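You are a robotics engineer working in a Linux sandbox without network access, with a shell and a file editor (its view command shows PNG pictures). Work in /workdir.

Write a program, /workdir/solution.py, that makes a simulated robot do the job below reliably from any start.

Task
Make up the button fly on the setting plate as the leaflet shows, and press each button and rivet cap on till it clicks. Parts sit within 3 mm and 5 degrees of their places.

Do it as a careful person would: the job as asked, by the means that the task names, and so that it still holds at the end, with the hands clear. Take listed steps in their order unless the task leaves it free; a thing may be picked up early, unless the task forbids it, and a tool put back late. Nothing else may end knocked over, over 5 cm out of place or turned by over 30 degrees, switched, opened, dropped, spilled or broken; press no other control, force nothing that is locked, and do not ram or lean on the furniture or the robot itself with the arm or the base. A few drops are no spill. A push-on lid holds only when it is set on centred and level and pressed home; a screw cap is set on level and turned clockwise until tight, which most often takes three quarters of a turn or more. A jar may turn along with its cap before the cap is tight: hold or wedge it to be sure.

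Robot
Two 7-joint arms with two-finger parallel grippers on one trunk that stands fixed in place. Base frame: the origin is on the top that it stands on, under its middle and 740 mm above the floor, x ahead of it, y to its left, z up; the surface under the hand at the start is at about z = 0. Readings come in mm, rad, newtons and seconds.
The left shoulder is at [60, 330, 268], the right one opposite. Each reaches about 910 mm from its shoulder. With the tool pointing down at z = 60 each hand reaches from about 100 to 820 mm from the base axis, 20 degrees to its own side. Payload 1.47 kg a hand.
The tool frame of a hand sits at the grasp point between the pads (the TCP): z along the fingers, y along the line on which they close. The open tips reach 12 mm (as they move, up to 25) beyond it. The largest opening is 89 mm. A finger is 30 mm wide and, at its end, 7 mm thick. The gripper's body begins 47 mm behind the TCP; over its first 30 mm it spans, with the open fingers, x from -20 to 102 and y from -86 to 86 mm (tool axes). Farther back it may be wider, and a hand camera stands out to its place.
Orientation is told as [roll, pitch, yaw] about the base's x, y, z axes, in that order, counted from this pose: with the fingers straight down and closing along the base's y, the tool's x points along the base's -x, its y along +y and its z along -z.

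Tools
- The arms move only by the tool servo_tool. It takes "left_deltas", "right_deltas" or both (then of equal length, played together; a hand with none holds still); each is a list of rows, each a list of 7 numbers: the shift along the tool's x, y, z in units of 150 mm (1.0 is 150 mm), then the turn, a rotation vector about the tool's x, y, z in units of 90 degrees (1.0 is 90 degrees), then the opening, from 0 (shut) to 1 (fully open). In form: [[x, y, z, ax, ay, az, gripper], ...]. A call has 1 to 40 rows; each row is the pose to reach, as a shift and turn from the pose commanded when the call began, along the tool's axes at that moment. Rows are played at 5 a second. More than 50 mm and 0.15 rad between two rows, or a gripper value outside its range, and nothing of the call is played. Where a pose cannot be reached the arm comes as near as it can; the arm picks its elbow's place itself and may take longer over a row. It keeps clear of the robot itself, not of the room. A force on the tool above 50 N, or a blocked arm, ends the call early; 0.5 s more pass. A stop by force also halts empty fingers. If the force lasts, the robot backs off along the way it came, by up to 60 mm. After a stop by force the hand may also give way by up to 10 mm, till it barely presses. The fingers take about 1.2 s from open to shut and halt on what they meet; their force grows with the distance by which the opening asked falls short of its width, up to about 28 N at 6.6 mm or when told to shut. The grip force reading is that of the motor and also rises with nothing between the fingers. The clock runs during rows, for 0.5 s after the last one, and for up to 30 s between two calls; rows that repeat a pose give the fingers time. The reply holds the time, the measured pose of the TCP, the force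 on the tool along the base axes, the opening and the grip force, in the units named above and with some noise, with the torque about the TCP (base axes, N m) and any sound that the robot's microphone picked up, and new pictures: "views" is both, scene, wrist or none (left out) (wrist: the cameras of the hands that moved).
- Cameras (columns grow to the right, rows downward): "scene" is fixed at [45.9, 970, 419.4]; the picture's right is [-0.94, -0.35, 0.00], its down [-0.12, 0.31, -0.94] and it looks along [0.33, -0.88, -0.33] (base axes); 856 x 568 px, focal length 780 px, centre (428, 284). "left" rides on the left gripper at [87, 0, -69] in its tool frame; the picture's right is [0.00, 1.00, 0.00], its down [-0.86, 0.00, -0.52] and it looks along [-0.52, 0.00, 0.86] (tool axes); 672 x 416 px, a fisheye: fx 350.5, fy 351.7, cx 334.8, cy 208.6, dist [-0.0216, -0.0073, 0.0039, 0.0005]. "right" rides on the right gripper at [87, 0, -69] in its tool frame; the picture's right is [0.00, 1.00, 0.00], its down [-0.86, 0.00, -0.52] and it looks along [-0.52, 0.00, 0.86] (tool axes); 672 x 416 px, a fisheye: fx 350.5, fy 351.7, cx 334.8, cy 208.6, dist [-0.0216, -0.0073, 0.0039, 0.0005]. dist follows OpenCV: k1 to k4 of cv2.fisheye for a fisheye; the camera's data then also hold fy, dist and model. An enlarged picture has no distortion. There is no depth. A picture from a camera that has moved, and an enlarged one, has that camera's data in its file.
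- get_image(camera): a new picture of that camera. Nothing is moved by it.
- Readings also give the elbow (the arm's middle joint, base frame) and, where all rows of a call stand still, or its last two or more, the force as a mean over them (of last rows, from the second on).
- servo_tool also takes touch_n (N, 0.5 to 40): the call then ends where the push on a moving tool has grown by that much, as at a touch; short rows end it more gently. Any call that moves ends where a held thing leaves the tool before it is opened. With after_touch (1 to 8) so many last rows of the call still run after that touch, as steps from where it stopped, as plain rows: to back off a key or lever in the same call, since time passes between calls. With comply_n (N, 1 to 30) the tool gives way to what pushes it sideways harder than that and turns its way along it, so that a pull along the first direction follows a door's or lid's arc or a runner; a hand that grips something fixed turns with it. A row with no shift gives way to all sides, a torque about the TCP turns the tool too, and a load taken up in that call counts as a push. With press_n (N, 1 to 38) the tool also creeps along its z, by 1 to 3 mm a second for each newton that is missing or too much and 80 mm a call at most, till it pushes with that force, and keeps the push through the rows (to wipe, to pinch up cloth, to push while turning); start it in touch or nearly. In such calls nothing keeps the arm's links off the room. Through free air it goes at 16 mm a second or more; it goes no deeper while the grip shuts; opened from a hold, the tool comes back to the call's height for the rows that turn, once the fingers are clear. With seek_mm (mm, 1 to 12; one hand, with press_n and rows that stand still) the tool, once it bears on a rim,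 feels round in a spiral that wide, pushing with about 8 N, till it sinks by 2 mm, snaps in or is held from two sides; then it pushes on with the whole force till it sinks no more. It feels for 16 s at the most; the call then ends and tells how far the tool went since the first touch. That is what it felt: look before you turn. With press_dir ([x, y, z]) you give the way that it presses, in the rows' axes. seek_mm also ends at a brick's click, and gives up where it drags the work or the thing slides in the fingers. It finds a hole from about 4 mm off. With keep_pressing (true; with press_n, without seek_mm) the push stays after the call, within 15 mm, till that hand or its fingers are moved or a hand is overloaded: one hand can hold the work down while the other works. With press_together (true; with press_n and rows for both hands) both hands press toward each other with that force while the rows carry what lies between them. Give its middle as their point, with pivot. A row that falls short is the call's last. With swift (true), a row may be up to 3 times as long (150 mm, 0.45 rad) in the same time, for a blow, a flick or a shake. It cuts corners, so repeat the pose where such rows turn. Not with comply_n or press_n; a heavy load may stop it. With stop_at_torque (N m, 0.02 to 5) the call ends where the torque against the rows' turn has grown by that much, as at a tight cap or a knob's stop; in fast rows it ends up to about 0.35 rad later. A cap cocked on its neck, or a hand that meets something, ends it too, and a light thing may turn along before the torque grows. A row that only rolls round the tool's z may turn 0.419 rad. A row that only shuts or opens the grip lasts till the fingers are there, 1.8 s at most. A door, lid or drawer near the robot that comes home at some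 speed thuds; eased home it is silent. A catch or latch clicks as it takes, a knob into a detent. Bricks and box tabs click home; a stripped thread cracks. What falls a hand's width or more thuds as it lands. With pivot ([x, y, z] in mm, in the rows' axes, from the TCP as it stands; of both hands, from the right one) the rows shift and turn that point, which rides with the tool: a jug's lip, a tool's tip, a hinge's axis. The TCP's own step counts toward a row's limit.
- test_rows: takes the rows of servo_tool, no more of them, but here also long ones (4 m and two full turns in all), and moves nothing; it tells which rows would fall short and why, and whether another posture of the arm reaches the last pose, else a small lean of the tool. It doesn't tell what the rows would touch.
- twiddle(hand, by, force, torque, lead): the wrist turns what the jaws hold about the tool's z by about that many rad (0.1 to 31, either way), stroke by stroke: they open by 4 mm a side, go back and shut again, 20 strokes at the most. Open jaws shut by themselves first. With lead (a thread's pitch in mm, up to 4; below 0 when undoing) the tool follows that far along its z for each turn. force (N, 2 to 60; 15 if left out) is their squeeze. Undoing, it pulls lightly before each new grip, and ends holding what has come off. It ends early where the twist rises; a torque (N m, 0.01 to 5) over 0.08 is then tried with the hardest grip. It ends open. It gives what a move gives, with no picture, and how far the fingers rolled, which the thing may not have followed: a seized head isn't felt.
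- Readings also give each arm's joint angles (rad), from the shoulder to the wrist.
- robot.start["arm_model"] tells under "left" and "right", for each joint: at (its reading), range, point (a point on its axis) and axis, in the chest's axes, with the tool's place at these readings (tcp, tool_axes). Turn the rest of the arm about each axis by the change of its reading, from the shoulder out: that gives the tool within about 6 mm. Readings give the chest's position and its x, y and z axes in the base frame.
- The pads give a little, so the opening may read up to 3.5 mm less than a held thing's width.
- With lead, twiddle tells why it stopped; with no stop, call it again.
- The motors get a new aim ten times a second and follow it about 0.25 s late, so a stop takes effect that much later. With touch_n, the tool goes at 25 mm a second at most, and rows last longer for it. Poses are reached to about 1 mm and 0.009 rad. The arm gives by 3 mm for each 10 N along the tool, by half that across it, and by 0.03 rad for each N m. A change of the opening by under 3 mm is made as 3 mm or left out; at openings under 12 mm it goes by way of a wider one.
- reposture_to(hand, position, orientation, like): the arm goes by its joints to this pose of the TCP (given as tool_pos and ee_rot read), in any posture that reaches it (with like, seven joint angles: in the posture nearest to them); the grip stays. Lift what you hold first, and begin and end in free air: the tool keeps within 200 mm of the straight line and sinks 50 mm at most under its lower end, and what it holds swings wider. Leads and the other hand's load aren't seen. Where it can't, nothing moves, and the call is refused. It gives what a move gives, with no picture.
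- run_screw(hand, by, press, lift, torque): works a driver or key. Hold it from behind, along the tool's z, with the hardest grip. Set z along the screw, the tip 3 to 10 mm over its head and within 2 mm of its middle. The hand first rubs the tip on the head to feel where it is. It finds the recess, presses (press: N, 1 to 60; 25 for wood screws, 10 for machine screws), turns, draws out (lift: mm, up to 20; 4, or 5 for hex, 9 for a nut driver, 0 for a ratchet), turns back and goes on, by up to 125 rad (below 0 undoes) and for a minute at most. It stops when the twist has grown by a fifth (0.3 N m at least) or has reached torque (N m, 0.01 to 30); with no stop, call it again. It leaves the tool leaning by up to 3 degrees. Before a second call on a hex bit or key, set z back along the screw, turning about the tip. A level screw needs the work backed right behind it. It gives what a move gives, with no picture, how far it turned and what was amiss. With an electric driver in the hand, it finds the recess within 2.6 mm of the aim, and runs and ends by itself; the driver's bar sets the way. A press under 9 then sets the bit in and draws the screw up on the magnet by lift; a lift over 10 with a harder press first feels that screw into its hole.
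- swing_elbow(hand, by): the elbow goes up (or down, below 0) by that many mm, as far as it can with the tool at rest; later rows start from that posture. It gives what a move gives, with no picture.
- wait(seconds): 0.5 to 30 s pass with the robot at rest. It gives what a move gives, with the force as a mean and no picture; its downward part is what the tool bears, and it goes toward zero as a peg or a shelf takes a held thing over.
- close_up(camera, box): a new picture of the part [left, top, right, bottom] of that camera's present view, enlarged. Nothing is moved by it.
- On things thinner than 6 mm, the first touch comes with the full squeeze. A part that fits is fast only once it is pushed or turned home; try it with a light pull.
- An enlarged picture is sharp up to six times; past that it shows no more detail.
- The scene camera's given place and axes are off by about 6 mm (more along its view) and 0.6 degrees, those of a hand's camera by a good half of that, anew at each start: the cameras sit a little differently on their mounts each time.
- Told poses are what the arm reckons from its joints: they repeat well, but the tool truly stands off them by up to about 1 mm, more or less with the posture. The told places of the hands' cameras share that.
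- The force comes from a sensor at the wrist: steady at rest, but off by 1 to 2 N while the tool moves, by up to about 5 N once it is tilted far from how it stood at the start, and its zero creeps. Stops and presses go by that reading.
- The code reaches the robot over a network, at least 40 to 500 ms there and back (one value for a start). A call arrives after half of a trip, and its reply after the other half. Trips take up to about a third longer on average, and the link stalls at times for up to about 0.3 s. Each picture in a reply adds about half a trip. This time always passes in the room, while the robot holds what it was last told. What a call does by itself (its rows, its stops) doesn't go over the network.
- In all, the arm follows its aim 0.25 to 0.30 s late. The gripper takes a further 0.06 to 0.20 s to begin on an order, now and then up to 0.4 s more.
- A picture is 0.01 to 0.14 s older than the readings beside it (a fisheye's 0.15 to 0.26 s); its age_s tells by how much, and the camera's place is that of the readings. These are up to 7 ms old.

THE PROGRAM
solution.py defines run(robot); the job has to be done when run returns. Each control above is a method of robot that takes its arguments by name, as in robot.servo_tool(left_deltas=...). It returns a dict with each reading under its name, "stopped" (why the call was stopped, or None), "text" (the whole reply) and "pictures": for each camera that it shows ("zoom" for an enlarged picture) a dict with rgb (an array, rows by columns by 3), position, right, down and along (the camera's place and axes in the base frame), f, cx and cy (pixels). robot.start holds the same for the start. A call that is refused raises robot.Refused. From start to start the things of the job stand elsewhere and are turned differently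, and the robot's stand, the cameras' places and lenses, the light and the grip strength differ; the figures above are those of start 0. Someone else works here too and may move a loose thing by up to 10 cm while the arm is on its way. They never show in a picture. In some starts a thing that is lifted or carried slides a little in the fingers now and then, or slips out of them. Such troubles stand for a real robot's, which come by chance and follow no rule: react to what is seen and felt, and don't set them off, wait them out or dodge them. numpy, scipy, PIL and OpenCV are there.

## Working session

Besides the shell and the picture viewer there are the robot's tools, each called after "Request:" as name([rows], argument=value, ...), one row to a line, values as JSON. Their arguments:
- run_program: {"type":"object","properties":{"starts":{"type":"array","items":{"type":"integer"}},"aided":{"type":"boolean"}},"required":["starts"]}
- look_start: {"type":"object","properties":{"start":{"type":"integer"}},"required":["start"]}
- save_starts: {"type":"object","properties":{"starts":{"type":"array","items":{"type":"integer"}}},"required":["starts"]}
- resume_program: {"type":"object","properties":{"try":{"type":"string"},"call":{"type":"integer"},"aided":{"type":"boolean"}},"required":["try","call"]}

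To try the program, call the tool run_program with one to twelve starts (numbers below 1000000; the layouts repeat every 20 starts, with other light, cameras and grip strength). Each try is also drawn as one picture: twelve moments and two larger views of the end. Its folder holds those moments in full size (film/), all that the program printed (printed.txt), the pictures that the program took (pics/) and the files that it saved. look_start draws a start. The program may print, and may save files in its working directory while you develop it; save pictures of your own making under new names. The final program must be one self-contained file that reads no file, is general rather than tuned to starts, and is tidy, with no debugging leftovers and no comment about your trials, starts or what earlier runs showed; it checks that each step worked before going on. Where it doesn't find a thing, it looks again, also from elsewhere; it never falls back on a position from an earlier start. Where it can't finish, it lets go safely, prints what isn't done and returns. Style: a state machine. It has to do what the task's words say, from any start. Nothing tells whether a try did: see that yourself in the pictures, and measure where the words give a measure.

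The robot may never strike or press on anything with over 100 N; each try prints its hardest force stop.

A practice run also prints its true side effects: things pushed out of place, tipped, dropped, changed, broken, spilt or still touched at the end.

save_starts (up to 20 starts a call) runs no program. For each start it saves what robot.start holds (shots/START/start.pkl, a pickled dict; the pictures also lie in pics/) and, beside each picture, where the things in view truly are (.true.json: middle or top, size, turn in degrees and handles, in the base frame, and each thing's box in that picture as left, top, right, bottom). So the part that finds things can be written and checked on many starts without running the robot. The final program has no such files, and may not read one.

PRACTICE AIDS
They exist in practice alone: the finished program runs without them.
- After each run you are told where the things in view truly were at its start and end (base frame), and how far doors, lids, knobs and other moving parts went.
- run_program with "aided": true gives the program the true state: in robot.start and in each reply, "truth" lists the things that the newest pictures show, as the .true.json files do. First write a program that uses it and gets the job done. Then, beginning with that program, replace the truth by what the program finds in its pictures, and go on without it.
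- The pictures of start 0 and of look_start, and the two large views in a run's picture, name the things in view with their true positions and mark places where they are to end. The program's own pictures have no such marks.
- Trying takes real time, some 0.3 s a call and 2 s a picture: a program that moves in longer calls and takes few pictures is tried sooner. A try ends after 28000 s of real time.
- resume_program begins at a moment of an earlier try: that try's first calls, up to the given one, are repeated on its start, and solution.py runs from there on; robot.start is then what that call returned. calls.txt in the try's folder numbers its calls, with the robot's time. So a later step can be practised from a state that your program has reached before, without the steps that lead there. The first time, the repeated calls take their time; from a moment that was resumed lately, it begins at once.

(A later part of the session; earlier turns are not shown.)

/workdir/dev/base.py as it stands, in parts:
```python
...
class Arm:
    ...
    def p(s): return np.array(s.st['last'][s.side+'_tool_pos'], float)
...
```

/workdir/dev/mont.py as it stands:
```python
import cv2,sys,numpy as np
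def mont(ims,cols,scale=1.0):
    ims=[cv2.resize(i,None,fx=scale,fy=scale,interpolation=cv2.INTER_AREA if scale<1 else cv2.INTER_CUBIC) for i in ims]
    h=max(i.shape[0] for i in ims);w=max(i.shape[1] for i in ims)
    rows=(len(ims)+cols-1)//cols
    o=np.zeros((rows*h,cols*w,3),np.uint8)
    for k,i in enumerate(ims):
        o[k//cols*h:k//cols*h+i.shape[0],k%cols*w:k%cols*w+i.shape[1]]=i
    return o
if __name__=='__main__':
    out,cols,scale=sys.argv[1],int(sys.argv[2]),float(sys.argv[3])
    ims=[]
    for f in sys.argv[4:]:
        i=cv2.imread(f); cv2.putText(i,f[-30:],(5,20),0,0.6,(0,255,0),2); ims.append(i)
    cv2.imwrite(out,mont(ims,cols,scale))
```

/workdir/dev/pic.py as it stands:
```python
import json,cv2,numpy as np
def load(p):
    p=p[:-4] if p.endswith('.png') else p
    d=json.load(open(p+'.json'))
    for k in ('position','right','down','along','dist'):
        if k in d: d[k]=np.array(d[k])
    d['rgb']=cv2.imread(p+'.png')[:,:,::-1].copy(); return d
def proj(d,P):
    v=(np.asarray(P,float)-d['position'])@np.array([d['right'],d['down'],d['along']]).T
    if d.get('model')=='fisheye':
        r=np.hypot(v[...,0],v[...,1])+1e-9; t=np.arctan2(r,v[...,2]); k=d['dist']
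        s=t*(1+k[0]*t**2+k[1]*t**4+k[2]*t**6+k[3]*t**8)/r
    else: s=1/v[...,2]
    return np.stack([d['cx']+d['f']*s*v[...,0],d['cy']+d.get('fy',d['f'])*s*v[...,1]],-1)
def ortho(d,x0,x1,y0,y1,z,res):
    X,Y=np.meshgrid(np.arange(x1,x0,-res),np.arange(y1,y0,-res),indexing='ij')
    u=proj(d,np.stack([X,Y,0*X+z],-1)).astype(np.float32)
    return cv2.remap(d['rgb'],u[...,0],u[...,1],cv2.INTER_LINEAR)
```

View /workdir/start0/pics/000_scene.png

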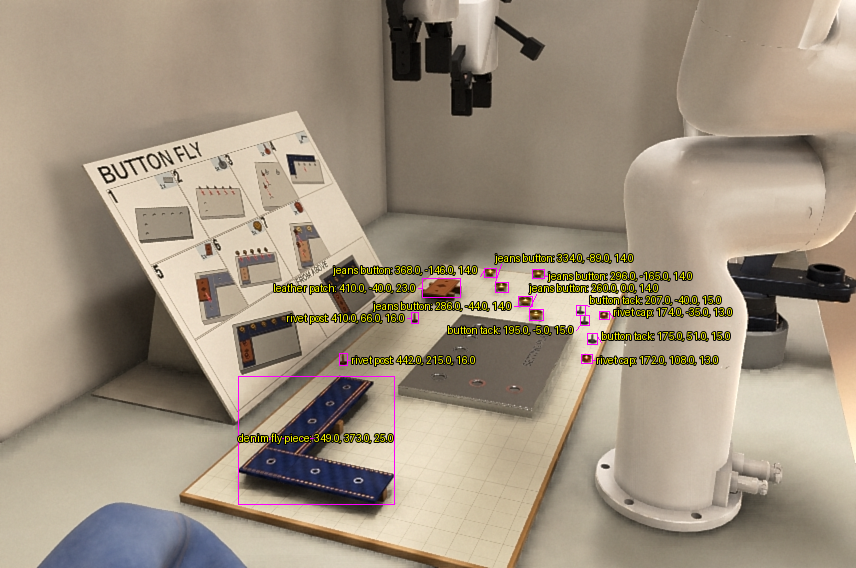

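```bash
cd /workdir && ls runs/004_start2/pics | grep png | tr '\n' ' '; echo; ls runs/005_start2/pics | grep png | tr '\n' ' '; echo; cat dev/prof.py; python - <<'E'
import pickle,json
s=pickle.load(open('shots/2/start.pkl','rb'))
print(s.keys()); print(s['arm_model']); print({k:(v if k!='rgb' else v.shape) for k,v in s['pictures']['left'].items()})
import glob
for f in glob.glob('shots/2/pics/*'): print(f)
E
cat shots/2/pics/*scene.true.json | head -c 2500
```

```text
000_left.png 000_right.png 000_scene.png 058_zoom.png 060_zoom.png 063_zoom.png 065_zoom.png 068_zoom.png 070_zoom.png 072_zoom.png 075_zoom.png 077_zoom.png 079_zoom.png 082_zoom.png 084_zoom.png 086_zoom.png 089_zoom.png 091_zoom.png 094_right.png 095_zoom.png 096_right.png 097_zoom.png 098_right.png 100_zoom.png 102_right.png 103_zoom.png 104_right.png 106_zoom.png 107_right.png 108_zoom.png 109_right.png 110_zoom.png 111_right.png 113_zoom.png 114_right.png 115_zoom.png 116_right.png 117_zoom.png 118_right.png 120_zoom.png 121_right.png 122_zoom.png 123_right.png 124_zoom.png 126_zoom.png 129_zoom.png 131_zoom.png 
000_left.png 000_right.png 000_scene.png 010_zoom.png 012_zoom.png 018_zoom.png 023_zoom.png 030_zoom.png 038_zoom.png 045_zoom.png 052_zoom.png 058_zoom.png 064_zoom.png 070_zoom.png 075_zoom.png 080_zoom.png 086_zoom.png 094_zoom.png 099_zoom.png 103_left.png 111_left.png 119_left.png 120_left.png 122_left.png 133_right.png 136_zoom.png 140_right.png 153_zoom.png 159_zoom.png 171_zoom.png 177_zoom.png 189_zoom.png 194_zoom.png 201_zoom.png 213_zoom.png 218_zoom.png 219_right.png 219_scene.png 
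exec(open('/workdir/dev/base.py').read()); exec(open('/workdir/dev/pic.py').read())
from scipy.optimize import least_squares
from scipy.ndimage import map_coordinates, gaussian_filter
import sys; sys.path.insert(0,'/workdir/dev'); from mont import mont
cal=pickle.load(open('/workdir/dev/cal4.pkl','rb'))
def fix(d,x=cal):
    C=np.array([d['right'],d['down'],d['along']]).T; e=dict(d); e['position']=d['position']+C@x[:3]
    e['right'],e['down'],e['along']=(C@Rot.from_rotvec(x[3:6]).as_matrix()).T; return e
P='/workdir/runs/004_start2/pics/'
def contour(pieces,pos,ax,d):
    u=np.cross(ax,[1,.3,.1]);u/=np.linalg.norm(u);v=np.cross(ax,u); a=np.linspace(0,2*np.pi,96,endpoint=False)
    e=np.cos(a)[:,None]*u+np.sin(a)[:,None]*v
    return [cv2.convexHull(proj(d,np.vstack([pos+h*ax+r*e for h,r in pc])).astype(np.float32)) for pc in pieces]
def edge(d,kind,c):
    im=gaussian_filter(d['rgb'].astype(float),(1,1,0))+8
    if kind=='steel': m=(im[...,0]/im[...,2]<1.2)&(im[...,1]<125)
    elif kind=='brass': m=(im[...,1]/im[...,2]>2.0)
    else: m=im[...,0]/im[...,1]>1.6
    n,l,st,ce=cv2.connectedComponentsWithStats(cv2.morphologyEx(m.astype(np.uint8),cv2.MORPH_CLOSE,np.ones((3,3))))
    k=min((k for k in range(1,n) if st[k,4]>1500),key=lambda k:np.linalg.norm(ce[k]-proj(d,c)))
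    return max(cv2.findContours((l==k).astype(np.uint8),0,1)[0],key=len)[::4,0].astype(float)
out=[]
def fit(kind,mk,p0,cases):
    ds=[[fix(load(P+'%03d_zoom'%n)) for n in ns] for _,_,ns in cases]
    es=[[edge(d,kind,np.array(c[0])+4*np.array(c[1])) for d in dd] for c,dd in zip(cases,ds)]
    def res(x):
        r=[];j=len(p0)
        for c,dd,ee in zip(cases,ds,es):
            pos=c[0]+x[j:j+3]; j+=3
            for d,e in zip(dd,ee):
                H=contour(mk(x[:len(p0)]),pos+x[j:j+3],np.array(c[1],float),d); r+=list(x[j:j+3]*3); j+=3
                r+=[max(cv2.pointPolygonTest(h,tuple(q),True) for h in H)-.5 for q in e]
        return np.r_[r,(x[:len(p0)]-p0)*1]
    x0=np.r_[p0,np.zeros(sum(3+3*len(c[2]) for c in cases))]
    def jac(x): r=res(x); return np.array([(res(x+.01*np.eye(len(x))[i])-r)/.01 for i in range(len(x))]).T
    s=least_squares(res,x0,jac,loss='soft_l1',max_nfev=25); x=s.x; print(kind,[np.round(p,2).tolist() for p in mk(x[:len(p0)])])
    j=len(p0)
    for c,dd in zip(cases,ds):
        pos=c[0]+x[j:j+3]; j+=3; print('  ',pos)
        for d in dd:
            im=d['rgb'].copy(); cv2.polylines(im,[(h*16).astype(np.int32) for h in contour(mk(x[:len(p0)]),pos+x[j:j+3],np.array(c[1],float),d)],True,(0,255,0),1,16,4); j+=3
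            u=proj(d,pos+5*np.array(c[1])); out.append(cv2.getRectSubPix(im,(300,300),tuple(u))[:,:,::-1])
pin=lambda p:[[(0,p[0]),(p[1],p[0])],[(p[1],p[2]),(p[3],p[2]),(p[4],p[5])]]
fit('steel',pin,[6,1.5,1.5,9.5,12,.3],[([326,-147,9],[0,0,1],[72,75,77])])
fit('copper',pin,[5,1.5,1.5,11.5,14,.3],[([326,25,9],[0,0,1],[86,89,91])])
fit('brass',lambda p:[[(0,p[0]),(p[1],p[0])],[(p[1],p[0]),(p[2],p[3]),(p[4],p[3]),(p[5],p[6])]],[4.75,5.5,7.3,9.5,10,10.5,8.7],[([324,-98,9],[0,0,1],[65,68,70]),([138,-56,10.5],[0,0,-1],[95,97,100])])
fit('copper',lambda p:[[(0,p[0]),(p[1],p[7])],[(p[1],p[7]),(p[2],p[3]),(p[4],p[3]),(p[5],p[6])]],[5.8,3.8,4.2,6,6.6,7.2,5.2,5.5],[([361,-171,9],[0,0,1],[79,82,84]),([435,-179.5,6],[0,-1,0],[58])])
cv2.imwrite('/workdir/dev/m1.png',mont(out,6))
dict_keys(['stopped', 'text', 'clock', 'left_tool_pos', 'left_ee_rot', 'left_contact_force', 'left_moment', 'left_width', 'left_gripper_force', 'left_joint angles', 'left_elbow', 'right_tool_pos', 'right_ee_rot', 'right_contact_force', 'right_moment', 'right_width', 'right_gripper_force', 'right_joint angles', 'right_elbow', 'chest position', 'chest axes', 'pictures', 'arm_model'])
{'left': {'at': [0.69918, -0.14975, -0.2145, 2.13035, -0.03438, 1.15715, -2.63999], 'range': [[-3.05433, 3.05433], [-2.02458, 2.05949], [-3.05433, 3.05433], [-0.05236, 3.15905], [-3.05433, 3.05433], [-1.65806, 3.10669], [-3.05433, 3.05433]], 'point': [[60.0, 330.0, 0.0], [60.0, 330.0, 0.0], [26.5, 358.1, 289.8], [72.5, 334.1, 297.4], [376.3, 170.8, 230.9], [376.3, 170.8, 230.9], [443.0, 134.3, 134.0]], 'axis': [[0.0, 0.0, -1.0], [0.6436, 0.7654, 0.0], [0.1142, -0.0961, -0.9888], [0.4677, 0.8833, -0.0318], [-0.8035, 0.4399, 0.4012], [0.4801, 0.8772, -0.0002], [-0.0006, 0.0006, 1.0]], 'slides': [False, False, False, False, False, False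, False], 'tcp': [443.1, 134.2, -15.8], 'tool_axes': [[-1.0, -0.0008, -0.0006], [-0.0008, 1.0, -0.0006], [0.0006, -0.0006, -1.0]]}, 'right': {'at': [-0.99868, -0.56584, 0.8601, 2.21133, 0.4304, 1.34443, 2.81591], 'range': [[-3.05433, 3.05433], [-2.02458, 2.05949], [-3.05433, 3.05433], [-0.05236, 3.15905], [-3.05433, 3.05433], [-1.65806, 3.10669], [-3.05433, 3.05433]], 'point': [[60.0, -330.0, 0.0], [60.0, -330.0, 0.0], [-25.0, -197.9, 247.4], [24.1, -200.7, 265.7], [365.6, -281.8, 257.6], [365.6, -281.8, 257.6], [437.7, -306.1, 160.6]], 'axis': [[0.0, 0.0, 1.0], [0.8407, 0.5415, 0.0], [-0.2903, 0.4507, 0.8442], [0.202, 0.8911, -0.4063], [0.9234, -0.3115, -0.2242], [0.3197, 0.9475, 0.0003], [0.0003, 0.0002, -1.0]], 'slides': [False, False, False, False, False, False, False], 'tcp': [437.7, -306.1, 10.8], 'tool_axes': [[-1.0, -0.0003, -0.0003], [-0.0003, 1.0, 0.0002], [0.0003, 0.0002, -1.0]]}}
{'position': array([357.1, 135.7, 320.6]), 'right': array([-5.e-04,  1.e+00,  1.e-04]), 'down': array([8.543e-01, 3.000e-04, 5.197e-01]), 'along': array([ 5.197e-01,  4.000e-04, -8.543e-01]), 'f': 350.5, 'cx': 334.8, 'cy': 208.6, 'fy': 351.7, 'dist': array([-0.0216, -0.0073,  0.0039,  0.0005]), 'model': 'fisheye', 'age_s': 0.216, 'rgb': (416, 672, 3)}
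shots/2/pics/000_scene.png
shots/2/pics/000_left.json
shots/2/pics/000_left.png
shots/2/pics/000_scene.json
shots/2/pics/000_scene.true.json
shots/2/pics/000_right.true.json
shots/2/pics/000_right.png
shots/2/pics/000_left.true.json
shots/2/pics/000_right.json
{"time_s": 0.0, "things": [{"name": "button tack", "centre": [195.0, -5.0, 15.0], "size": [12.0, 12.0, 12.0], "yaw": -90.0, "tilt": 0, "foot_top_z": [9.0, 21.0], "box": [460, 345, 469, 353]}, {"name": "button tack", "centre": [207.0, -40.0, 15.0], "size": [12.0, 12.0, 12.0], "yaw": -90.0, "tilt": 0, "foot_top_z": [9.0, 21.0], "box": [487, 344, 496, 352]}, {"name": "button tack", "centre": [326.0, -147.0, 15.0], "size": [12.0, 12.0, 12.0], "yaw": 30.0, "tilt": 0, "foot_top_z": [9.0, 21.0], "box": [585, 284, 594, 293]}, {"name": "button tack", "centre": [193.0, -190.0, 6.0], "size": [12.0, 12.0, 12.0], "yaw": -36.0, "tilt": 0, "foot_top_z": [0.0, 12.0], "box": [591, 386, 600, 395]}, {"name": "button tack", "centre": [225.0, -190.0, 6.0], "size": [12.0, 12.0, 12.0], "yaw": -66.0, "tilt": 0, "foot_top_z": [0.0, 12.0], "box": [596, 363, 605, 372]}, {"name": "rivet post", "centre": [391.0, 64.0, 16.0], "size": [10.0, 10.0, 14.0], "yaw": 15.0, "tilt": 0, "foot_top_z": [9.0, 23.0], "box": [453, 200, 460, 207]}, {"name": "rivet post", "centre": [326.0, 25.0, 16.0], "size": [10.0, 10.0, 14.0], "yaw": -40.0, "tilt": 0, "foot_top_z": [9.0, 23.0], "box": [467, 250, 474, 257]}, {"name": "denim fly piece", "centre": [349.0, 373.0, 25.0], "size": [196.0, 133.0, 4.0], "yaw": -90.0, "tilt": 0, "foot_top_z": [23.0, 27.0], "box": [158, 119, 320, 200]}, {"name": "leather patch", "centre": [410.0, -40.0, 23.0], "size": [34.0, 68.0, 3.0], "yaw": 0.0, "tilt": 0, "foot_top_z": [21.0, 24.0], "box": [506, 191, 559, 227]}, {"name": "jeans button",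 "centre": [260.0, 0.0, 14.0], "size": [19.0, 19.0, 10.0], "yaw": -90.0, "tilt": 0, "foot_top_z": [9.0, 20.0], "box": [468, 295, 482, 309]}, {"name": "jeans button", "centre": [171.0, 88.0, 14.0], "size": [19.0, 19.0, 10.0], "yaw": -62.0, "tilt": 0, "foot_top_z": [9.0, 20.0], "box": [387, 338, 401, 353]}, {"name": "jeans button", "centre": [324.0, -98.0, 14.0], "size": [19.0, 19.0, 10.0], "yaw": 17.0, "tilt": 0, "foot_top_z": [9.0, 20.0], "box": [549, 272, 563, 285]}, {"name": "jeans button", "centre": [451.0, -130.0, 14.0], "size": [19.0, 19.0, 10.0], "yaw": 52.0, "tilt": 0, "foot_top_z": [9.0, 20.0], "box": [594, 194, 608, 207]}, {"name": "jeans button", "centre": [138.0, -56.0, 5.0], "size": [19.0, 19.0, 10.0], "yaw": 79.0, "tilt": 180, "foot_top_z": [0.0, 11.0], "box": [482, 393, 496, 408]}, {"name": "rivet cap", "centre": [435.0, -183.0, 6.0], "size": [12.0, 12.0, 7.0], "yaw": 180.0, "tilt": 90, "foot_top_z": [-2.0, 14.0], "box": [630, 
```

```bash
cd /workdir && P=runs/004_start2/pics; python dev/mont.py dev/m1.png 6 0.42 $P/058_zoom.png $P/060_zoom.png $P/063_zoom.png $P/065_zoom.png $P/068_zoom.png $P/070_zoom.png $P/072_zoom.png $P/075_zoom.png $P/077_zoom.png $P/079_zoom.png $P/082_zoom.png $P/084_zoom.png $P/086_zoom.png $P/089_zoom.png $P/091_zoom.png $P/095_zoom.png $P/097_zoom.png $P/100_zoom.png; P=runs/005_start2/pics; python dev/mont.py dev/m2.png 6 0.42 $(ls $P/*_zoom.png)
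```

```text
(no output)
```

View /workdir/dev/m1.png

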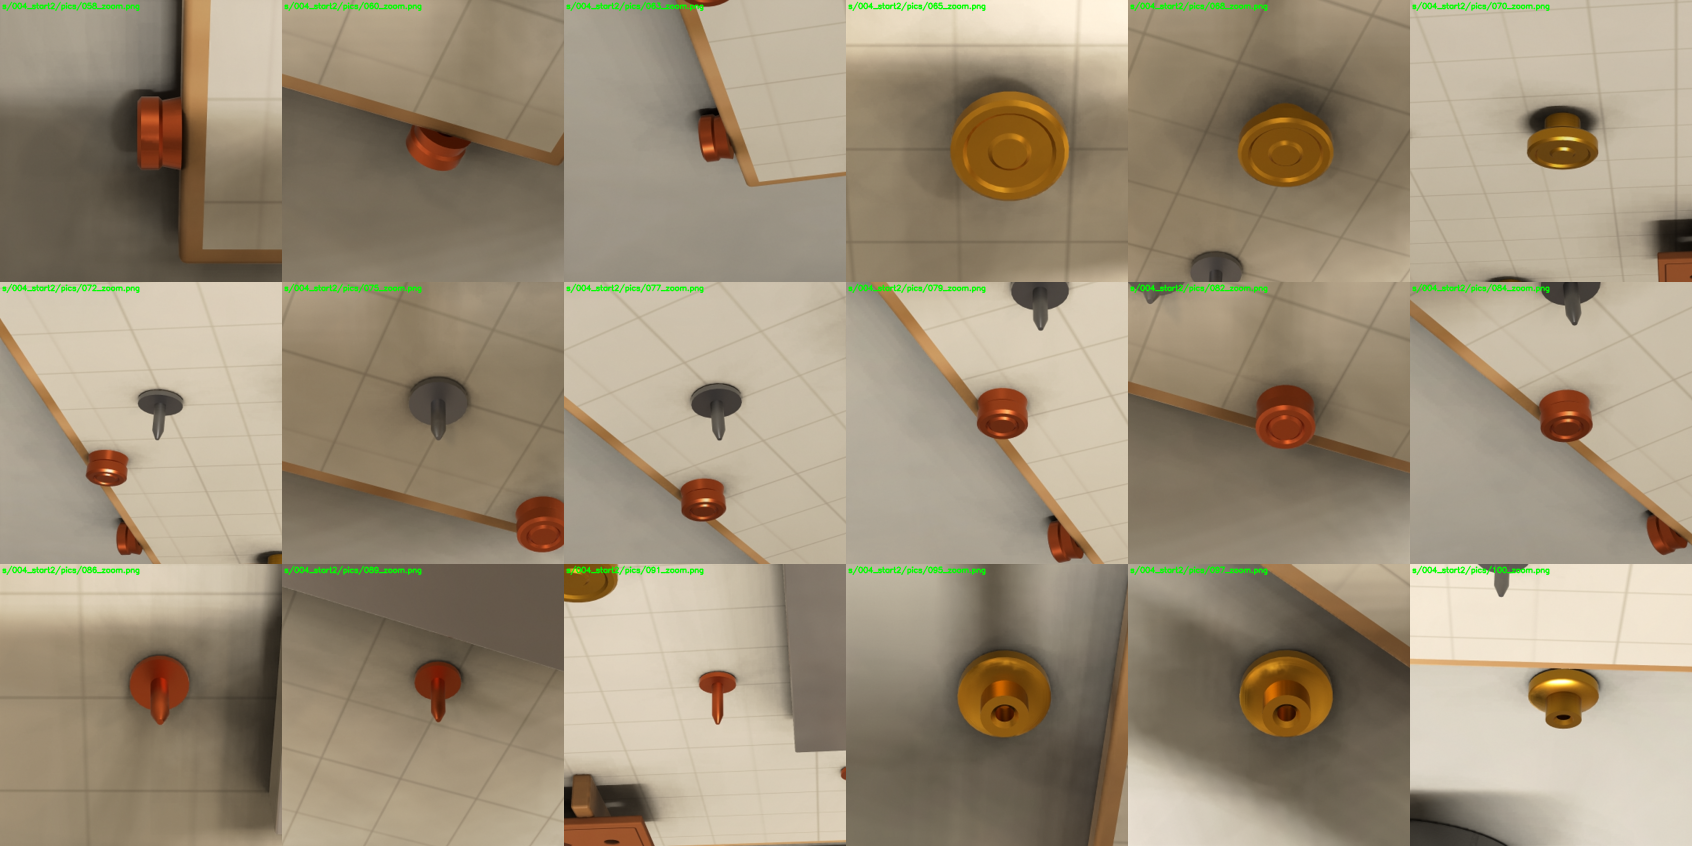

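View /workdir/dev/m2.png

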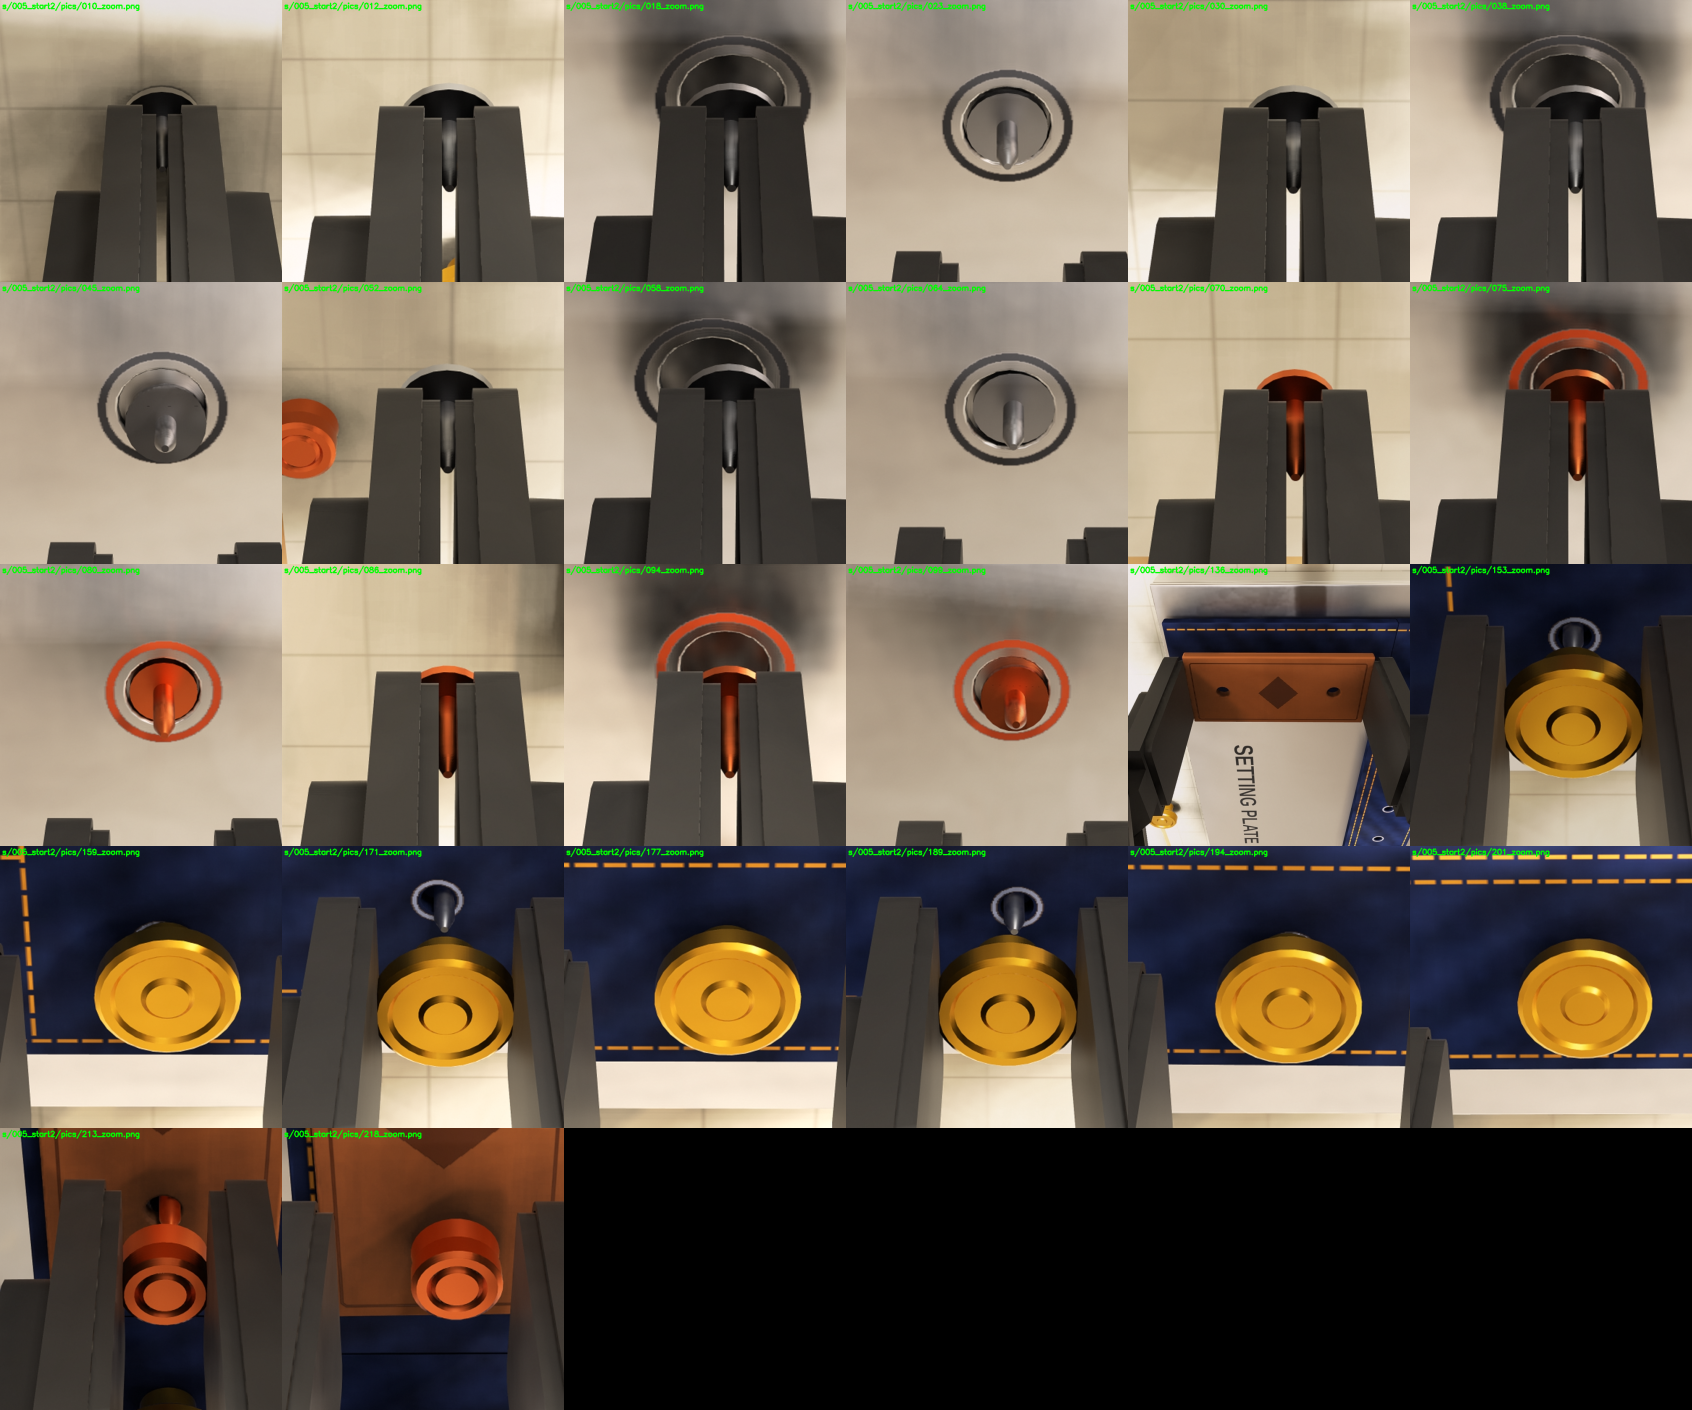

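```bash
cd /workdir && cut -c1-190 runs/004_start2/printed.txt | head -64; echo; cut -c1-200 runs/005_start2/printed.txt | sed -n 1,45p
```

```text
left go [330. 300. 300.] err [ 0.4 -0.2 -0.2] [0.    0.    0.002] F [0.2, 0.0, -0.1] w 88.9 0.2  2.8
post [260, -100, 150] [ 0.854 -0.469  0.     2.724  0.     0.887 -2.287] -> [0.86, -0.469, -0.007, 2.724, -0.003, 0.887, -2.29] [ 0.6  0.1 -0.1] 9.7 None []
right go [ 260. -100.   60.] err [-0.3  0.2  0.1] [-0.     0.002  0.002] F [0.2, -0.1, -0.1] w 88.9 0.1  11.3
touch
right go [ 260. -100.   42.] err [-0.5 -0.3  0.2] [0.002 0.    0.002] F [0.3, 0.2, 0.3] w 88.9 0.1  13.3
right go [ 260. -100.   17.] err [0.  0.  4.2] [0.002 0.    0.002] F [0.1, 0.2, 0.5] w 88.9 0.4 stopped in row 29 (right hand): the force on the tool changed by as mu 20.1
   at [ 260.  -100.    21.2] [0.862, -0.047, -0.007, 2.84, 0.002, 0.349, -2.29]
right go [ 260. -100.   42.] err [ 0.1 -0.5  0.2] [0.002 0.    0.003] F [0.3, -0.1, -0.1] w 88.9 0.0  21.2
right go [ 260. -100.   42.] err [ 0.2 -0.4  0. ] [ 0.002 -0.    -0.007] F [0.3, 0.0, 0.0] w 60.1 0.0  23.8
right go [ 260. -100.   17.] err [ 0.2  0.  13.1] [ 0.002 -0.    -0.007] F [0.1, 0.0, 0.3] w 60.1 0.0 stopped in row 18 (right hand): the force on the tool changed by as mu 28.4
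   at [ 260.2 -100.    30.1] [0.857, -0.086, -0.003, 2.84, 0.002, 0.387, -2.283]
right go [ 260. -100.   42.] err [-0.2 -0.7  0.4] [-0.007 -0.004  0.004] F [0.1, 0.1, 0.1] w 60.1 0.0  29.7
right go [ 260. -100.   42.] err [-0.1 -0.5  0.2] [-0.007 -0.004  0.004] F [0.1, 0.1, -0.1] w 44.7 0.1  32.1
right go [ 260. -100.   17.] err [ 0.2 -0.2 15.8] [-0.007 -0.002  0.004] F [0.1, -0.1, 0.3] w 44.7 0.1 stopped in row 14 (right hand): the force on the tool changed by as mu 35.8
   at [ 260.2 -100.2   32.8] [0.855, -0.096, 0.002, 2.836, -0.016, 0.405, -2.274]
right go [ 260. -100.   42.] err [-0.4  0.7  0.3] [0.002 0.    0.004] F [0.0, -0.1, -0.2] w 44.7 0.1  37.0
right go [ 260. -100.   42.] err [-0.2 -0.2 -0.1] [0.002 0.    0.004] F [0.1, -0.1, 0.0] w 34.1 0.0  39.4
right go [ 260. -100.   17.] err [-0.1  0.  16.7] [0.002 0.    0.004] F [-0.1, 0.2, 0.7] w 34.1 0.0 stopped in row 13 (right hand): the force on the tool changed by as mu 43.0
   at [ 259.9 -100.    33.7] [0.857, -0.101, -0.002, 2.84, 0.002, 0.403, -2.292]
right go [ 260. -100.   42.] err [-0.5 -0.5 -0.1] [ 0.002 -0.    -0.005] F [0.2, 0.0, -0.1] w 34.1 0.1  44.2
right go [ 260. -100.   42.] err [-0.4 -0.4 -0.3] [ 0.002 -0.    -0.005] F [0.2, 0.0, 0.0] w 24.7 0.0  46.5
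right go [ 260. -100.   17.] err [ 0.   0.  17.3] [ 0.     0.    -0.005] F [0.1, -0.2, 0.4] w 24.7 0.1 stopped in row 12 (right hand): the force on the tool changed by as mu 50.0
   at [ 260.  -100.    34.3] [0.855, -0.103, 0.0, 2.838, 0.002, 0.407, -2.283]
right go [ 260. -100.   42.] err [-0.6 -0.3  0. ] [0.002 0.    0.003] F [0.2, -0.1, 0.0] w 24.7 0.0  51.1
right go [ 260. -100.   42.] err [-0.5 -0.2 -0.2] [0.002 0.    0.003] F [0.2, -0.1, 0.0] w 18.7 0.0  53.4
right go [ 260. -100.   17.] err [ 0.2  0.  17.4] [0.    0.    0.003] F [0.1, -0.1, 0.4] w 18.7 0.3 stopped in row 12 (right hand): the force on the tool changed by as mu 56.9
   at [ 260.2 -100.    34.4] [0.855, -0.103, 0.0, 2.838, 0.002, 0.407, -2.29]
right go [ 260. -100.   42.] err [-0.4  0.   0. ] [0.002 0.    0.003] F [0.2, -0.2, 0.1] w 18.7 0.1  58.0
right go [ 260. -100.   42.] err [-0.4  0.1 -0.2] [0.002 0.    0.003] F [0.2, -0.2, 0.0] w 12.0 0.0  60.2
right go [ 260. -100.   17.] err [-0.3 -0.1 17.2] [0.    0.    0.003] F [0.3, -0.2, 0.2] w 12.0 0.1 stopped in row 12 (right hand): the force on the tool changed by as mu 63.6
   at [ 259.7 -100.1   34.2] [0.853, -0.103, 0.002, 2.838, 0.002, 0.407, -2.292]
right go [ 260. -100.   42.] err [-0.3 -0.3  0.1] [ 0.002 -0.    -0.005] F [0.1, -0.2, -0.1] w 12.0 0.1  65.0
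right go [ 260. -100.   42.] err [-0.2 -0.2 -0.1] [ 0.002 -0.    -0.005] F [0.1, -0.2, -0.1] w 2.1 0.0  67.4
right go [ 260. -100.   17.] err [ 0.   0.4 16.8] [ 0.     0.    -0.005] F [0.2, -0.2, 0.4] w 2.1 0.0 stopped in row 13 (right hand): the force on the tool changed by as mu 70.9
   at [260.  -99.6  33.8] [0.853, -0.101, 0.003, 2.838, 0.002, 0.405, -2.283]
right go [ 260. -100.   42.] err [-0.5  0.1 -0.6] [0.002 0.    0.004] F [0.0, -0.2, 0.0] w 2.1 0.0  72.2
right go [ 260. -100.   42.] err [-0.5  0.2 -0.7] [0.    0.    0.004] F [0.2, -0.1, -0.1] w 0.0 22.5  74.2
right go [ 260. -100.   17.] err [-0.2  0.2 16.3] [0.    0.    0.004] F [0.1, 0.0, 0.3] w 0.0 22.4 stopped in row 13 (right hand): the force on the tool changed by as mu 77.9
   at [259.8 -99.8  33.3] [0.853, -0.099, 0.003, 2.838, 0.002, 0.403, -2.29]
right go [ 260. -100.   42.] err [-0.1 -1.  -0.1] [ 0.     0.    -0.005] F [0.4, -0.4, -0.2] w 0.0 22.9  79.1
right go [ 260. -100.   80.] err [-0.6 -0.9  0. ] [ 0.     0.    -0.005] F [0.1, 0.0, 0.0] w 0.0 22.8  80.3
right go [260. 120.  80.] err [ 0.7 -0.2  0.2] [-0.002  0.002 -0.005] F [0.3, 0.0, 0.3] w 0.0 22.6  82.6
right go [260. 120.  55.] err [ 0.7 -0.1  0.2] [ 0.     0.    -0.005] F [0.1, 0.0, 0.2] w 0.0 22.7  83.9
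right go [260. 120.  30.] err [ 0.3 -0.2 15.3] [ 0.     0.    -0.005] F [0.1, -0.1, 0.7] w 0.0 22.3 stopped in row 15 (right hand): the force on the tool changed by as mu 87.9
   at [260.3 119.8  45.3] [0.986, 0.365, 0.166, 2.152, -0.099, 0.632, -1.915]
right go [260. 120.  55.] err [ 0.5 -0.3  0.7] [ 0.002 -0.    -0.   ] F [0.2, -0.1, 0.2] w 0.0 22.6  89.2
right go [260. 120.  80.] err [ 0.1 -0.4 -0.1] [0.    0.002 0.   ] F [0.2, -0.3, -0.2] w 0.0 22.9  90.6
right go [ 290. -240.   80.] err [-4.4 40.9 -3. ] [0.004 0.007 0.002] F [0.1, 0.1, 0.1] w 0.0 22.5 stopped in row 10 (right hand): the arm was blocked; the commanded pos 94.5
    ['the right forearm leant on something, up to 44 N', 'hardest press of base, trunk or arm so far: 44 N', 'stops so far: 1']
   at [ 285.6 -199.1   77. ] [0.525, -0.445, -0.002, 2.957, 0.009, 0.635, -2.623]
right go [ 290. -240.   42.] err [-0.5 -0.1  0. ] [ 0.001 -0.    -0.   ] F [-0.1, -0.1, 0.0] w 0.0 23.1  96.0
    ['hardest press of base, trunk or arm so far: 44 N', 'stops so far: 1']
right go [ 290. -240.   17.] err [-0.6  0.1  7.3] [-0.    -0.002 -0.001] F [0.4, -0.3, 0.4] w 0.0 22.4 stopped in row 25 (right hand): the force on the tool changed by as mu 101.9
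    ['hardest press of base, trunk or arm so far: 44 N', 'stops so far: 1']
   at [ 289.4 -239.9   24.3] [0.449, -0.25, -0.098, 3.032, -0.052, 0.365, -2.733]
right go [ 290. -240.   42.] err [ 0.3 -0.5  0. ] [0. 0. 0.] F [0.1, -0.2, -0.2] w 0.0 22.3  103.2
    ['hardest press of base, trunk or arm so far: 44 N', 'stops so far: 1']
right go [ 260. -200.  100.] err [ 15.2 -18.8 -27.8] [-0.007 -0.005  0.   ] F [0.3, -0.2, 0.2] w 88.9 0.0 stopped in row 3 (right hand): the arm was blocked (forearm on somethi 105.5
    ['the right forearm leant on something, up to 52 N', 'hardest press of base, trunk or arm so far: 44 N', 'stops so far: 2']
   at [ 275.2 -218.8   72.2] [0.422, -0.517, 0.073, 3.021, 0.056, 0.639, -2.697]
right go [ 435.1 -184.2   83. ] err [ 0.086 -0.3   -0.539] [-0.003  0.002 -0.004] F [0.0, -0.3, -0.2] w 88.9 0.0  108.0
    ['hardest press of base, trunk or arm so far: 44 N', 'stops so far: 2']
right go [ 418.6 -144.1  111. ] err [ 0.418 -0.318  0.488] [-0.001 -0.    -0.001] F [0.2, -0.1, 0.0] w 88.9 0.1  111.9
    ['hardest press of base, trunk or arm so far: 44 N', 'stops so far: 2']

left go [330. 300. 300.] err [ 0.4 -0.2 -0.2] [0.    0.    0.002] F [0.2, 0.0, -0.1] w 88.9 0.2  2.8
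post [380, 420, 250] [-0.274 -0.486 -0.     2.436  0.     1.191  1.297] -> [-0.29, -0.482, 0.016, 2.431, 0.003, 1.196, 1.288] [0.5 0.4 0. ] 9.4 None []
post [330, -50, 120] [ 0.803 -0.1    0.     2.493  0.     0.749 -2.338] -> [0.789, -0.098, 0.012, 2.489, 0.002, 0.754, -2.339] [ 0.3 -0.2 -0.2] 16.4 None []
PART 0
right go [204.  -5.  70.] err [-0.4  0.   0.4] [0.003 0.002 0.002] F [0.0, 0.1, 0.1] w 16.1 0.0  19.0
right go [204.   -5.   37.5] err [ 0.   0.  -0.3] [0.002 0.002 0.002] F [0.4, 0.0, 0.2] w 16.1 0.1  21.4
right go [204.   -5.   37.5] err [0.  0.1 0. ] [0.002 0.002 0.002] F [0.4, 0.0, 0.2] w 2.9 24.5  23.4
right go [204.  -5.  75.] err [ 0.  -0.1  0.4] [0.003 0.002 0.002] F [0.2, 0.0, 0.1] w 2.9 24.4  26.4
right go [324.3 230.1  75. ] err [ 0.4  0.  -0.8] [0.002 0.002 0.002] F [0.3, -0.1, 0.1] w 2.9 24.6  29.6
right go [324.3 230.1  53. ] err [-0.3 -0.2 -0.4] [0.002 0.002 0.002] F [-0.1, 0.1, -0.1] w 2.9 24.5  30.9
right go [324.5 230.3  53.3] err [-0.14 -0.36 -0.42] [0.003 0.002 0.002] F [0.0, 0.1, 0.0] w 2.9 25.1  32.2
  exact [ 0.1 -0.2 -0.1]
right go [324.5 230.3  45.3] err [-0.14 -0.26  2.28] [0.003 0.002 0.002] F [-0.2, 0.1, 0.7] w 2.9 24.6 stopped in row 15 (right hand): the force on the tool changed by as mu 37.0
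   at [324.4 230.   47.6] [0.995, 0.719, 0.168, 1.557, -0.14, 0.874, -1.93]
right go [324.4 230.   47.6] err [ 0.  -0.1 -0.2] [-0.001 -0.     0.   ] F [0.1, -0.1, 0.3] w 12.0 0.1  38.4
right go [324.4 229.9  82.4] err [-0.1  0.3  0.2] [0. 0. 0.] F [0.1, 0.2, 0.0] w 12.0 0.0  40.8
PART 1
right go [216. -40.  70.] err [-0.7  0.6  0.2] [-0.004 -0.004 -0.   ] F [0.2, 0.1, 0.0] w 16.1 0.0  45.1
right go [216.  -40.   37.5] err [-0.8  0.   0.5] [-0.004 -0.004 -0.   ] F [0.4, -0.2, 0.3] w 16.1 0.0  47.5
right go [216.  -40.   37.5] err [-0.8 -0.1  0.5] [-0.004 -0.004 -0.   ] F [0.4, -0.1, 0.3] w 2.9 24.6  49.4
right go [216. -40.  75.] err [-0.9  0.9  0.6] [-0.002 -0.004 -0.   ] F [0.3, -0.2, 0.0] w 2.9 24.9  51.6
right go [324.3 193.1  75. ] err [0.5 1.  0.2] [-0.004 -0.004 -0.   ] F [0.2, -0.2, 0.4] w 2.9 24.4  54.9
right go [324.3 193.1  53. ] err [0.3 0.  0. ] [-0.002 -0.004  0.002] F [0.1, 0.0, 0.2] w 2.9 24.4  56.3
right go [324.1 193.1  53. ] err [0.54 0.   0.1 ] [-0.004 -0.004 -0.   ] F [0.0, 0.0, 0.0] w 2.9 24.8  57.5
right go [323.8 193.1  52.9] err [0.78 0.   0.18] [-0.004 -0.004 -0.   ] F [0.0, 0.1, 0.2] w 2.9 24.8  58.7
right go [323.6 193.1  52.8] err [-0.68  0.9   0.06] [-0.004 -0.004  0.002] F [0.0, 0.0, 0.0] w 2.9 24.7  60.0
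right go [324.7 192.4  52.9] err [-0.1   0.82 -0.02] [-0.004 -0.004 -0.   ] F [0.2, 0.0, 0.0] w 2.9 24.2  61.3
  exact [ 0.3  0.1 -0.1]
right go [324.7 192.4  44.9] err [0.2  0.32 5.08] [-0.004 -0.004 -0.   ] F [0.1, -0.3, 0.8] w 2.9 24.8 stopped in row 9 (right hand): the force on the tool changed by as muc 64.9
   at [324.9 192.7  50. ] [0.932, 0.616, 0.199, 1.73, -0.164, 0.813, -1.934]
right go [324.9 192.7  50. ] err [-1.6  0.2 -1.7] [-0.008  0.002 -0.021] F [-0.5, -0.5, 1.0] w 2.9 24.8 stopped in row 5 (right hand): it sank and bears again, or is held fro 76.6
    ['the right tool went since the first touch: [-1.7, -1.0, -1.7]']
   at [323.3 192.9  48.3] [0.927, 0.625, 0.208, 1.719, -0.175, 0.826, -1.902]
  now [323.3 192.9  48.3]
right go [323.3 192.9  48.3] err [0.7 0.2 0. ] [ 0.     0.    -0.002] F [0.0, 0.1, 0.1] w 12.0 0.1  78.6
right go [324.  193.1  83.3] err [ 1.  -0.3  0. ] [ 0.     0.    -0.002] F [0.2, -0.1, -0.2] w 12.0 0.0  81.0
PART 2
right go [ 335. -147.   70.] err [0.3 0.1 0. ] [ 0.002 -0.004  0.   ] F [0.1, -0.2, 0.1] w 16.1 0.0  85.5
right go [ 335.  -147.    37.5] err [0.7 0.1 0. ] [ 0.002 -0.004  0.002] F [0.3, -0.2, 0.1] w 16.1 0.0  87.9
right go [ 335.  -147.    37.5] err [ 0.3 -0.1 -0.3] [ 0.002 -0.004  0.   ] F [0.1, -0.2, 0.0] w 2.9 24.9  89.8
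right go [ 335. -147.   75.] err [0.2 0.  0. ] [-0.     0.002  0.002] F [0.1, -0.2, -0.1] w 2.9 24.6  92.1
right go [324.3 156.1  75. ] err [1.  0.4 0.3] [-0.     0.002  0.002] F [0.2, -0.1, 0.2] w 2.9 24.7  95.4
right go [324.3 156.1  53. ] err [1.  0.7 0. ] [-0.     0.002  0.002] F [0.2, 0.0, -0.2] w 2.9 24.7  96.5
right go [323.5 155.5  53. ] err [ 1.   -0.54  0.2 ] [-0.     0.002  0.002] F [0.2, 0.0, 0.0] w 2.9 24.6  97.8
right go [323.3 156.4  52.8] err [ 0.86 -0.22  0.16] [-0.     0.002  0.002] F [0.2, -0.1, -0.2] w 2.9 24.3  99.0
```

```bash
cd /workdir && cat > dev/truth.py <<'E'
import json,glob,numpy as np
def things(s):
    out={}
    for f in glob.glob(f'/workdir/shots/{s%20}/pics/*.true.json'):
        for t in json.load(open(f))['things']: out[(t['name'],tuple(t['centre']))]=t
    return list(out.values())
if __name__=='__main__':
    for s in range(20):
        T=things(s); p=[t for t in T if t['name']=='leather patch'][0]['centre']; o=np.array([p[0]-94,p[1]+271.4])
        print(s,o,[(t['name'],(np.array(t['centre'][:2])-o).round().tolist(),t['size'],t['yaw']) for t in T if t['name'] not in('button tack','rivet post','jeans button','rivet cap','leather patch','denim fly piece')])
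        print('   ',' '.join('%s(%d,%d,%d%s)'%(t['name'].split()[1][0],*t['centre'],'/%d'%t['tilt'] if t['tilt'] else '') for t in T if t['name'] in('button tack','rivet post','jeans button','rivet cap')))
E
python dev/truth.py
```

```text
0 [316.  231.4] []
    t(195,-5,15) t(207,-40,15) t(175,51,15) t(160,-254,6) t(119,-88,6) p(442,215,16) p(410,66,16) b(260,0,14) b(296,-165,14) b(286,-44,14) b(368,-146,14) b(334,-89,14) c(172,108,13) c(174,-35,13)
1 [366.  181.4] []
    t(245,-55,15) t(257,-90,15) t(508,-137,15) t(275,-261,6) t(252,-228,15) p(405,-35,16) p(498,-7,16) b(310,-50,14) b(325,-88,14) b(351,-135,14) b(213,29,14) b(310,-228,14) c(473,-242,4) c(390,-243,4)
2 [316.  231.4] []
    t(195,-5,15) t(207,-40,15) t(326,-147,15) t(193,-190,6) t(225,-190,6) p(391,64,16) p(326,25,16) b(260,0,14) b(171,88,14) b(324,-98,14) b(451,-130,14) b(138,-56,5/180) c(435,-183,6/90) c(361,-171,13)
3 [316.  181.4] [('button fly leaflet', [260.0, -63.0], [420.0, 193.0, 265.0], -91.0)]
    t(195,-55,15) t(207,-90,15) t(327,-147,15) t(91,-191,6) t(216,-198,15) p(381,98,16) b(260,-50,14) b(437,-151,14) b(175,-94,14) b(269,-125,14) b(413,-217,14) c(297,-93,13) c(365,-137,13)
4 [366.  181.4] []
    t(245,-55,15) t(257,-90,15) t(414,-194,15) t(199,-278,6) t(270,-270,6) p(421,32,16) p(431,69,16) b(310,-50,14) b(215,51,14) b(476,-191,14) b(352,-241,5) b(326,-161,14) c(206,17,6/90) c(382,-134,13)
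5 [316.  181.4] []
    t(195,-55,15) t(207,-90,15) t(363,-189,15) t(55,-221,6) t(143,-134,6) p(305,-105,16) p(361,-68,16) b(260,-50,14) b(246,-243,5) b(331,-144,14) b(400,-135,14) b(322,-221,14) c(411,-221,13) c(422,-172,13)
6 [316.  231.4] []
    t(195,-5,15) t(207,-40,15) t(269,-174,15) t(69,-154,6) t(123,-160,6) p(458,195,16) p(474,13,3/110) b(260,0,14) b(353,-68,14) b(372,-111,14) b(424,-129,14) b(452,-87,14) c(152,-68,4) c(385,-183,6/90)
7 [316.  231.4] []
    t(195,-5,15) t(207,-40,15) t(147,-5,3/118) t(109,-90,6) t(187,-194,6) p(423,193,16) p(377,61,16) b(260,0,14) b(438,-96,14) b(304,-86,14) b(357,-179,14) b(378,-87,14) c(385,-148,13) c(151,63,4)
8 [316.  131.4] []
    t(195,-105,15) t(207,-140,15) t(364,-202,15) t(218,-316,6) t(58,-225,6) p(421,-65,16) p(454,-149,16) b(260,-100,14) b(301,-139,14) b(149,-132,5) b(439,-224,14) b(300,-84,14) c(166,-72,13) c(357,-292,4)
9 [366.  181.4] []
    t(245,-55,15) t(257,-90,15) t(469,-197,15) t(281,-265,6) t(174,-182,6) p(521,217,7) p(472,0,16) b(310,-50,14) b(370,-165,14) b(376,-225,14) b(199,-79,7/51) b(302,-148,14) c(349,-26,13) c(479,-142,13)
10 [366.  181.4] []
    t(245,-55,15) t(257,-90,15) t(414,-132,15) t(216,-201,15) t(143,-133,6) p(445,36,16) p(469,-5,16) b(310,-50,14) b(349,-39,14) b(411,-245,5) b(457,-142,14) b(186,-106,5/180) c(425,-189,13) c(325,-220,13)
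11 [366.  181.4] []
    t(245,-55,15) t(257,-90,15) t(333,-135,15) t(270,-312,6) t(273,-345,6) p(419,204,16) p(450,111,16) b(310,-50,14) b(433,-170,14) b(491,-214,14) b(395,-212,14) b(517,-130,7/53) c(519,-170,6/90) c(437,-242,4)
12 [316.  231.4] []
    t(195,-5,15) t(207,-40,15) t(283,-33,15) t(137,-161,6) t(223,-261,6) p(429,36,16) p(392,200,16) b(260,0,14) b(309,-164,14) b(346,-149,14) b(447,-156,14) b(303,-119,14) c(437,-99,13) c(301,-75,13)
13 [366.  231.4] []
    t(245,-5,15) t(257,-40,15) t(225,174,15) t(142,-110,6) t(259,-194,3/118) p(509,146,16) p(432,176,16) b(310,0,14) b(377,-179,14) b(211,14,14) b(432,-78,14) b(428,-162,14) c(214,52,13) c(441,-125,13)
14 [316.  181.4] []
    t(195,-55,15) t(207,-90,15) t(175,100,15) t(211,-238,6) t(169,-181,15) p(389,-2,16) p(410,84,16) b(260,-50,14) b(383,-238,6/13) b(153,-42,7/53) b(267,-129,14) b(246,-242,5) c(333,-224,13) c(352,-180,13)
15 [366.  181.4] []
    t(245,-55,15) t(257,-90,15) t(224,27,15) t(278,-238,8/38) t(104,-178,6) p(474,37,16) p(481,162,16) b(310,-50,14) b(216,-104,14) b(502,-135,14) b(400,-197,14) b(315,-238,6/13) c(422,-129,13) c(357,-215,13)
16 [366.  181.4] []
    t(245,-55,15) t(257,-90,15) t(353,-67,15) t(290,-272,6) t(178,-328,6) p(411,-90,16) p(509,-37,16) b(310,-50,14) b(368,-186,14) b(359,-132,14) b(488,-129,14) b(472,-183,14) c(398,-234,6/90) c(423,-154,13)
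17 [316.  231.4] []
    t(195,-5,15) t(207,-40,15) t(153,-16,6) t(150,-101,6) t(235,-120,15) p(433,61,16) p(381,69,16) b(260,0,14) b(164,169,14) b(443,-101,14) b(354,-194,5) b(393,-139,14) c(149,24,4) c(310,-105,13)
18 [366.  181.4] []
    t(245,-55,15) t(257,-90,15) t(413,-189,15) t(219,-141,15) t(193,-298,6) p(443,197,16) p(458,102,16) b(310,-50,14) b(355,-58,14) b(297,-241,5) b(198,-73,5) b(260,-131,14) c(494,-161,13) c(514,-115,6/90)
19 [316.  231.4] []
    t(195,-5,15) t(207,-40,15) t(148,-65,6) t(66,-102,6) t(134,-132,6) p(451,177,16) p(326,19,16) b(260,0,14) b(396,-191,7/53) b(435,-135,14) b(545,-114,5) b(379,-85,14) c(325,-140,13) c(272,-158,13)
```

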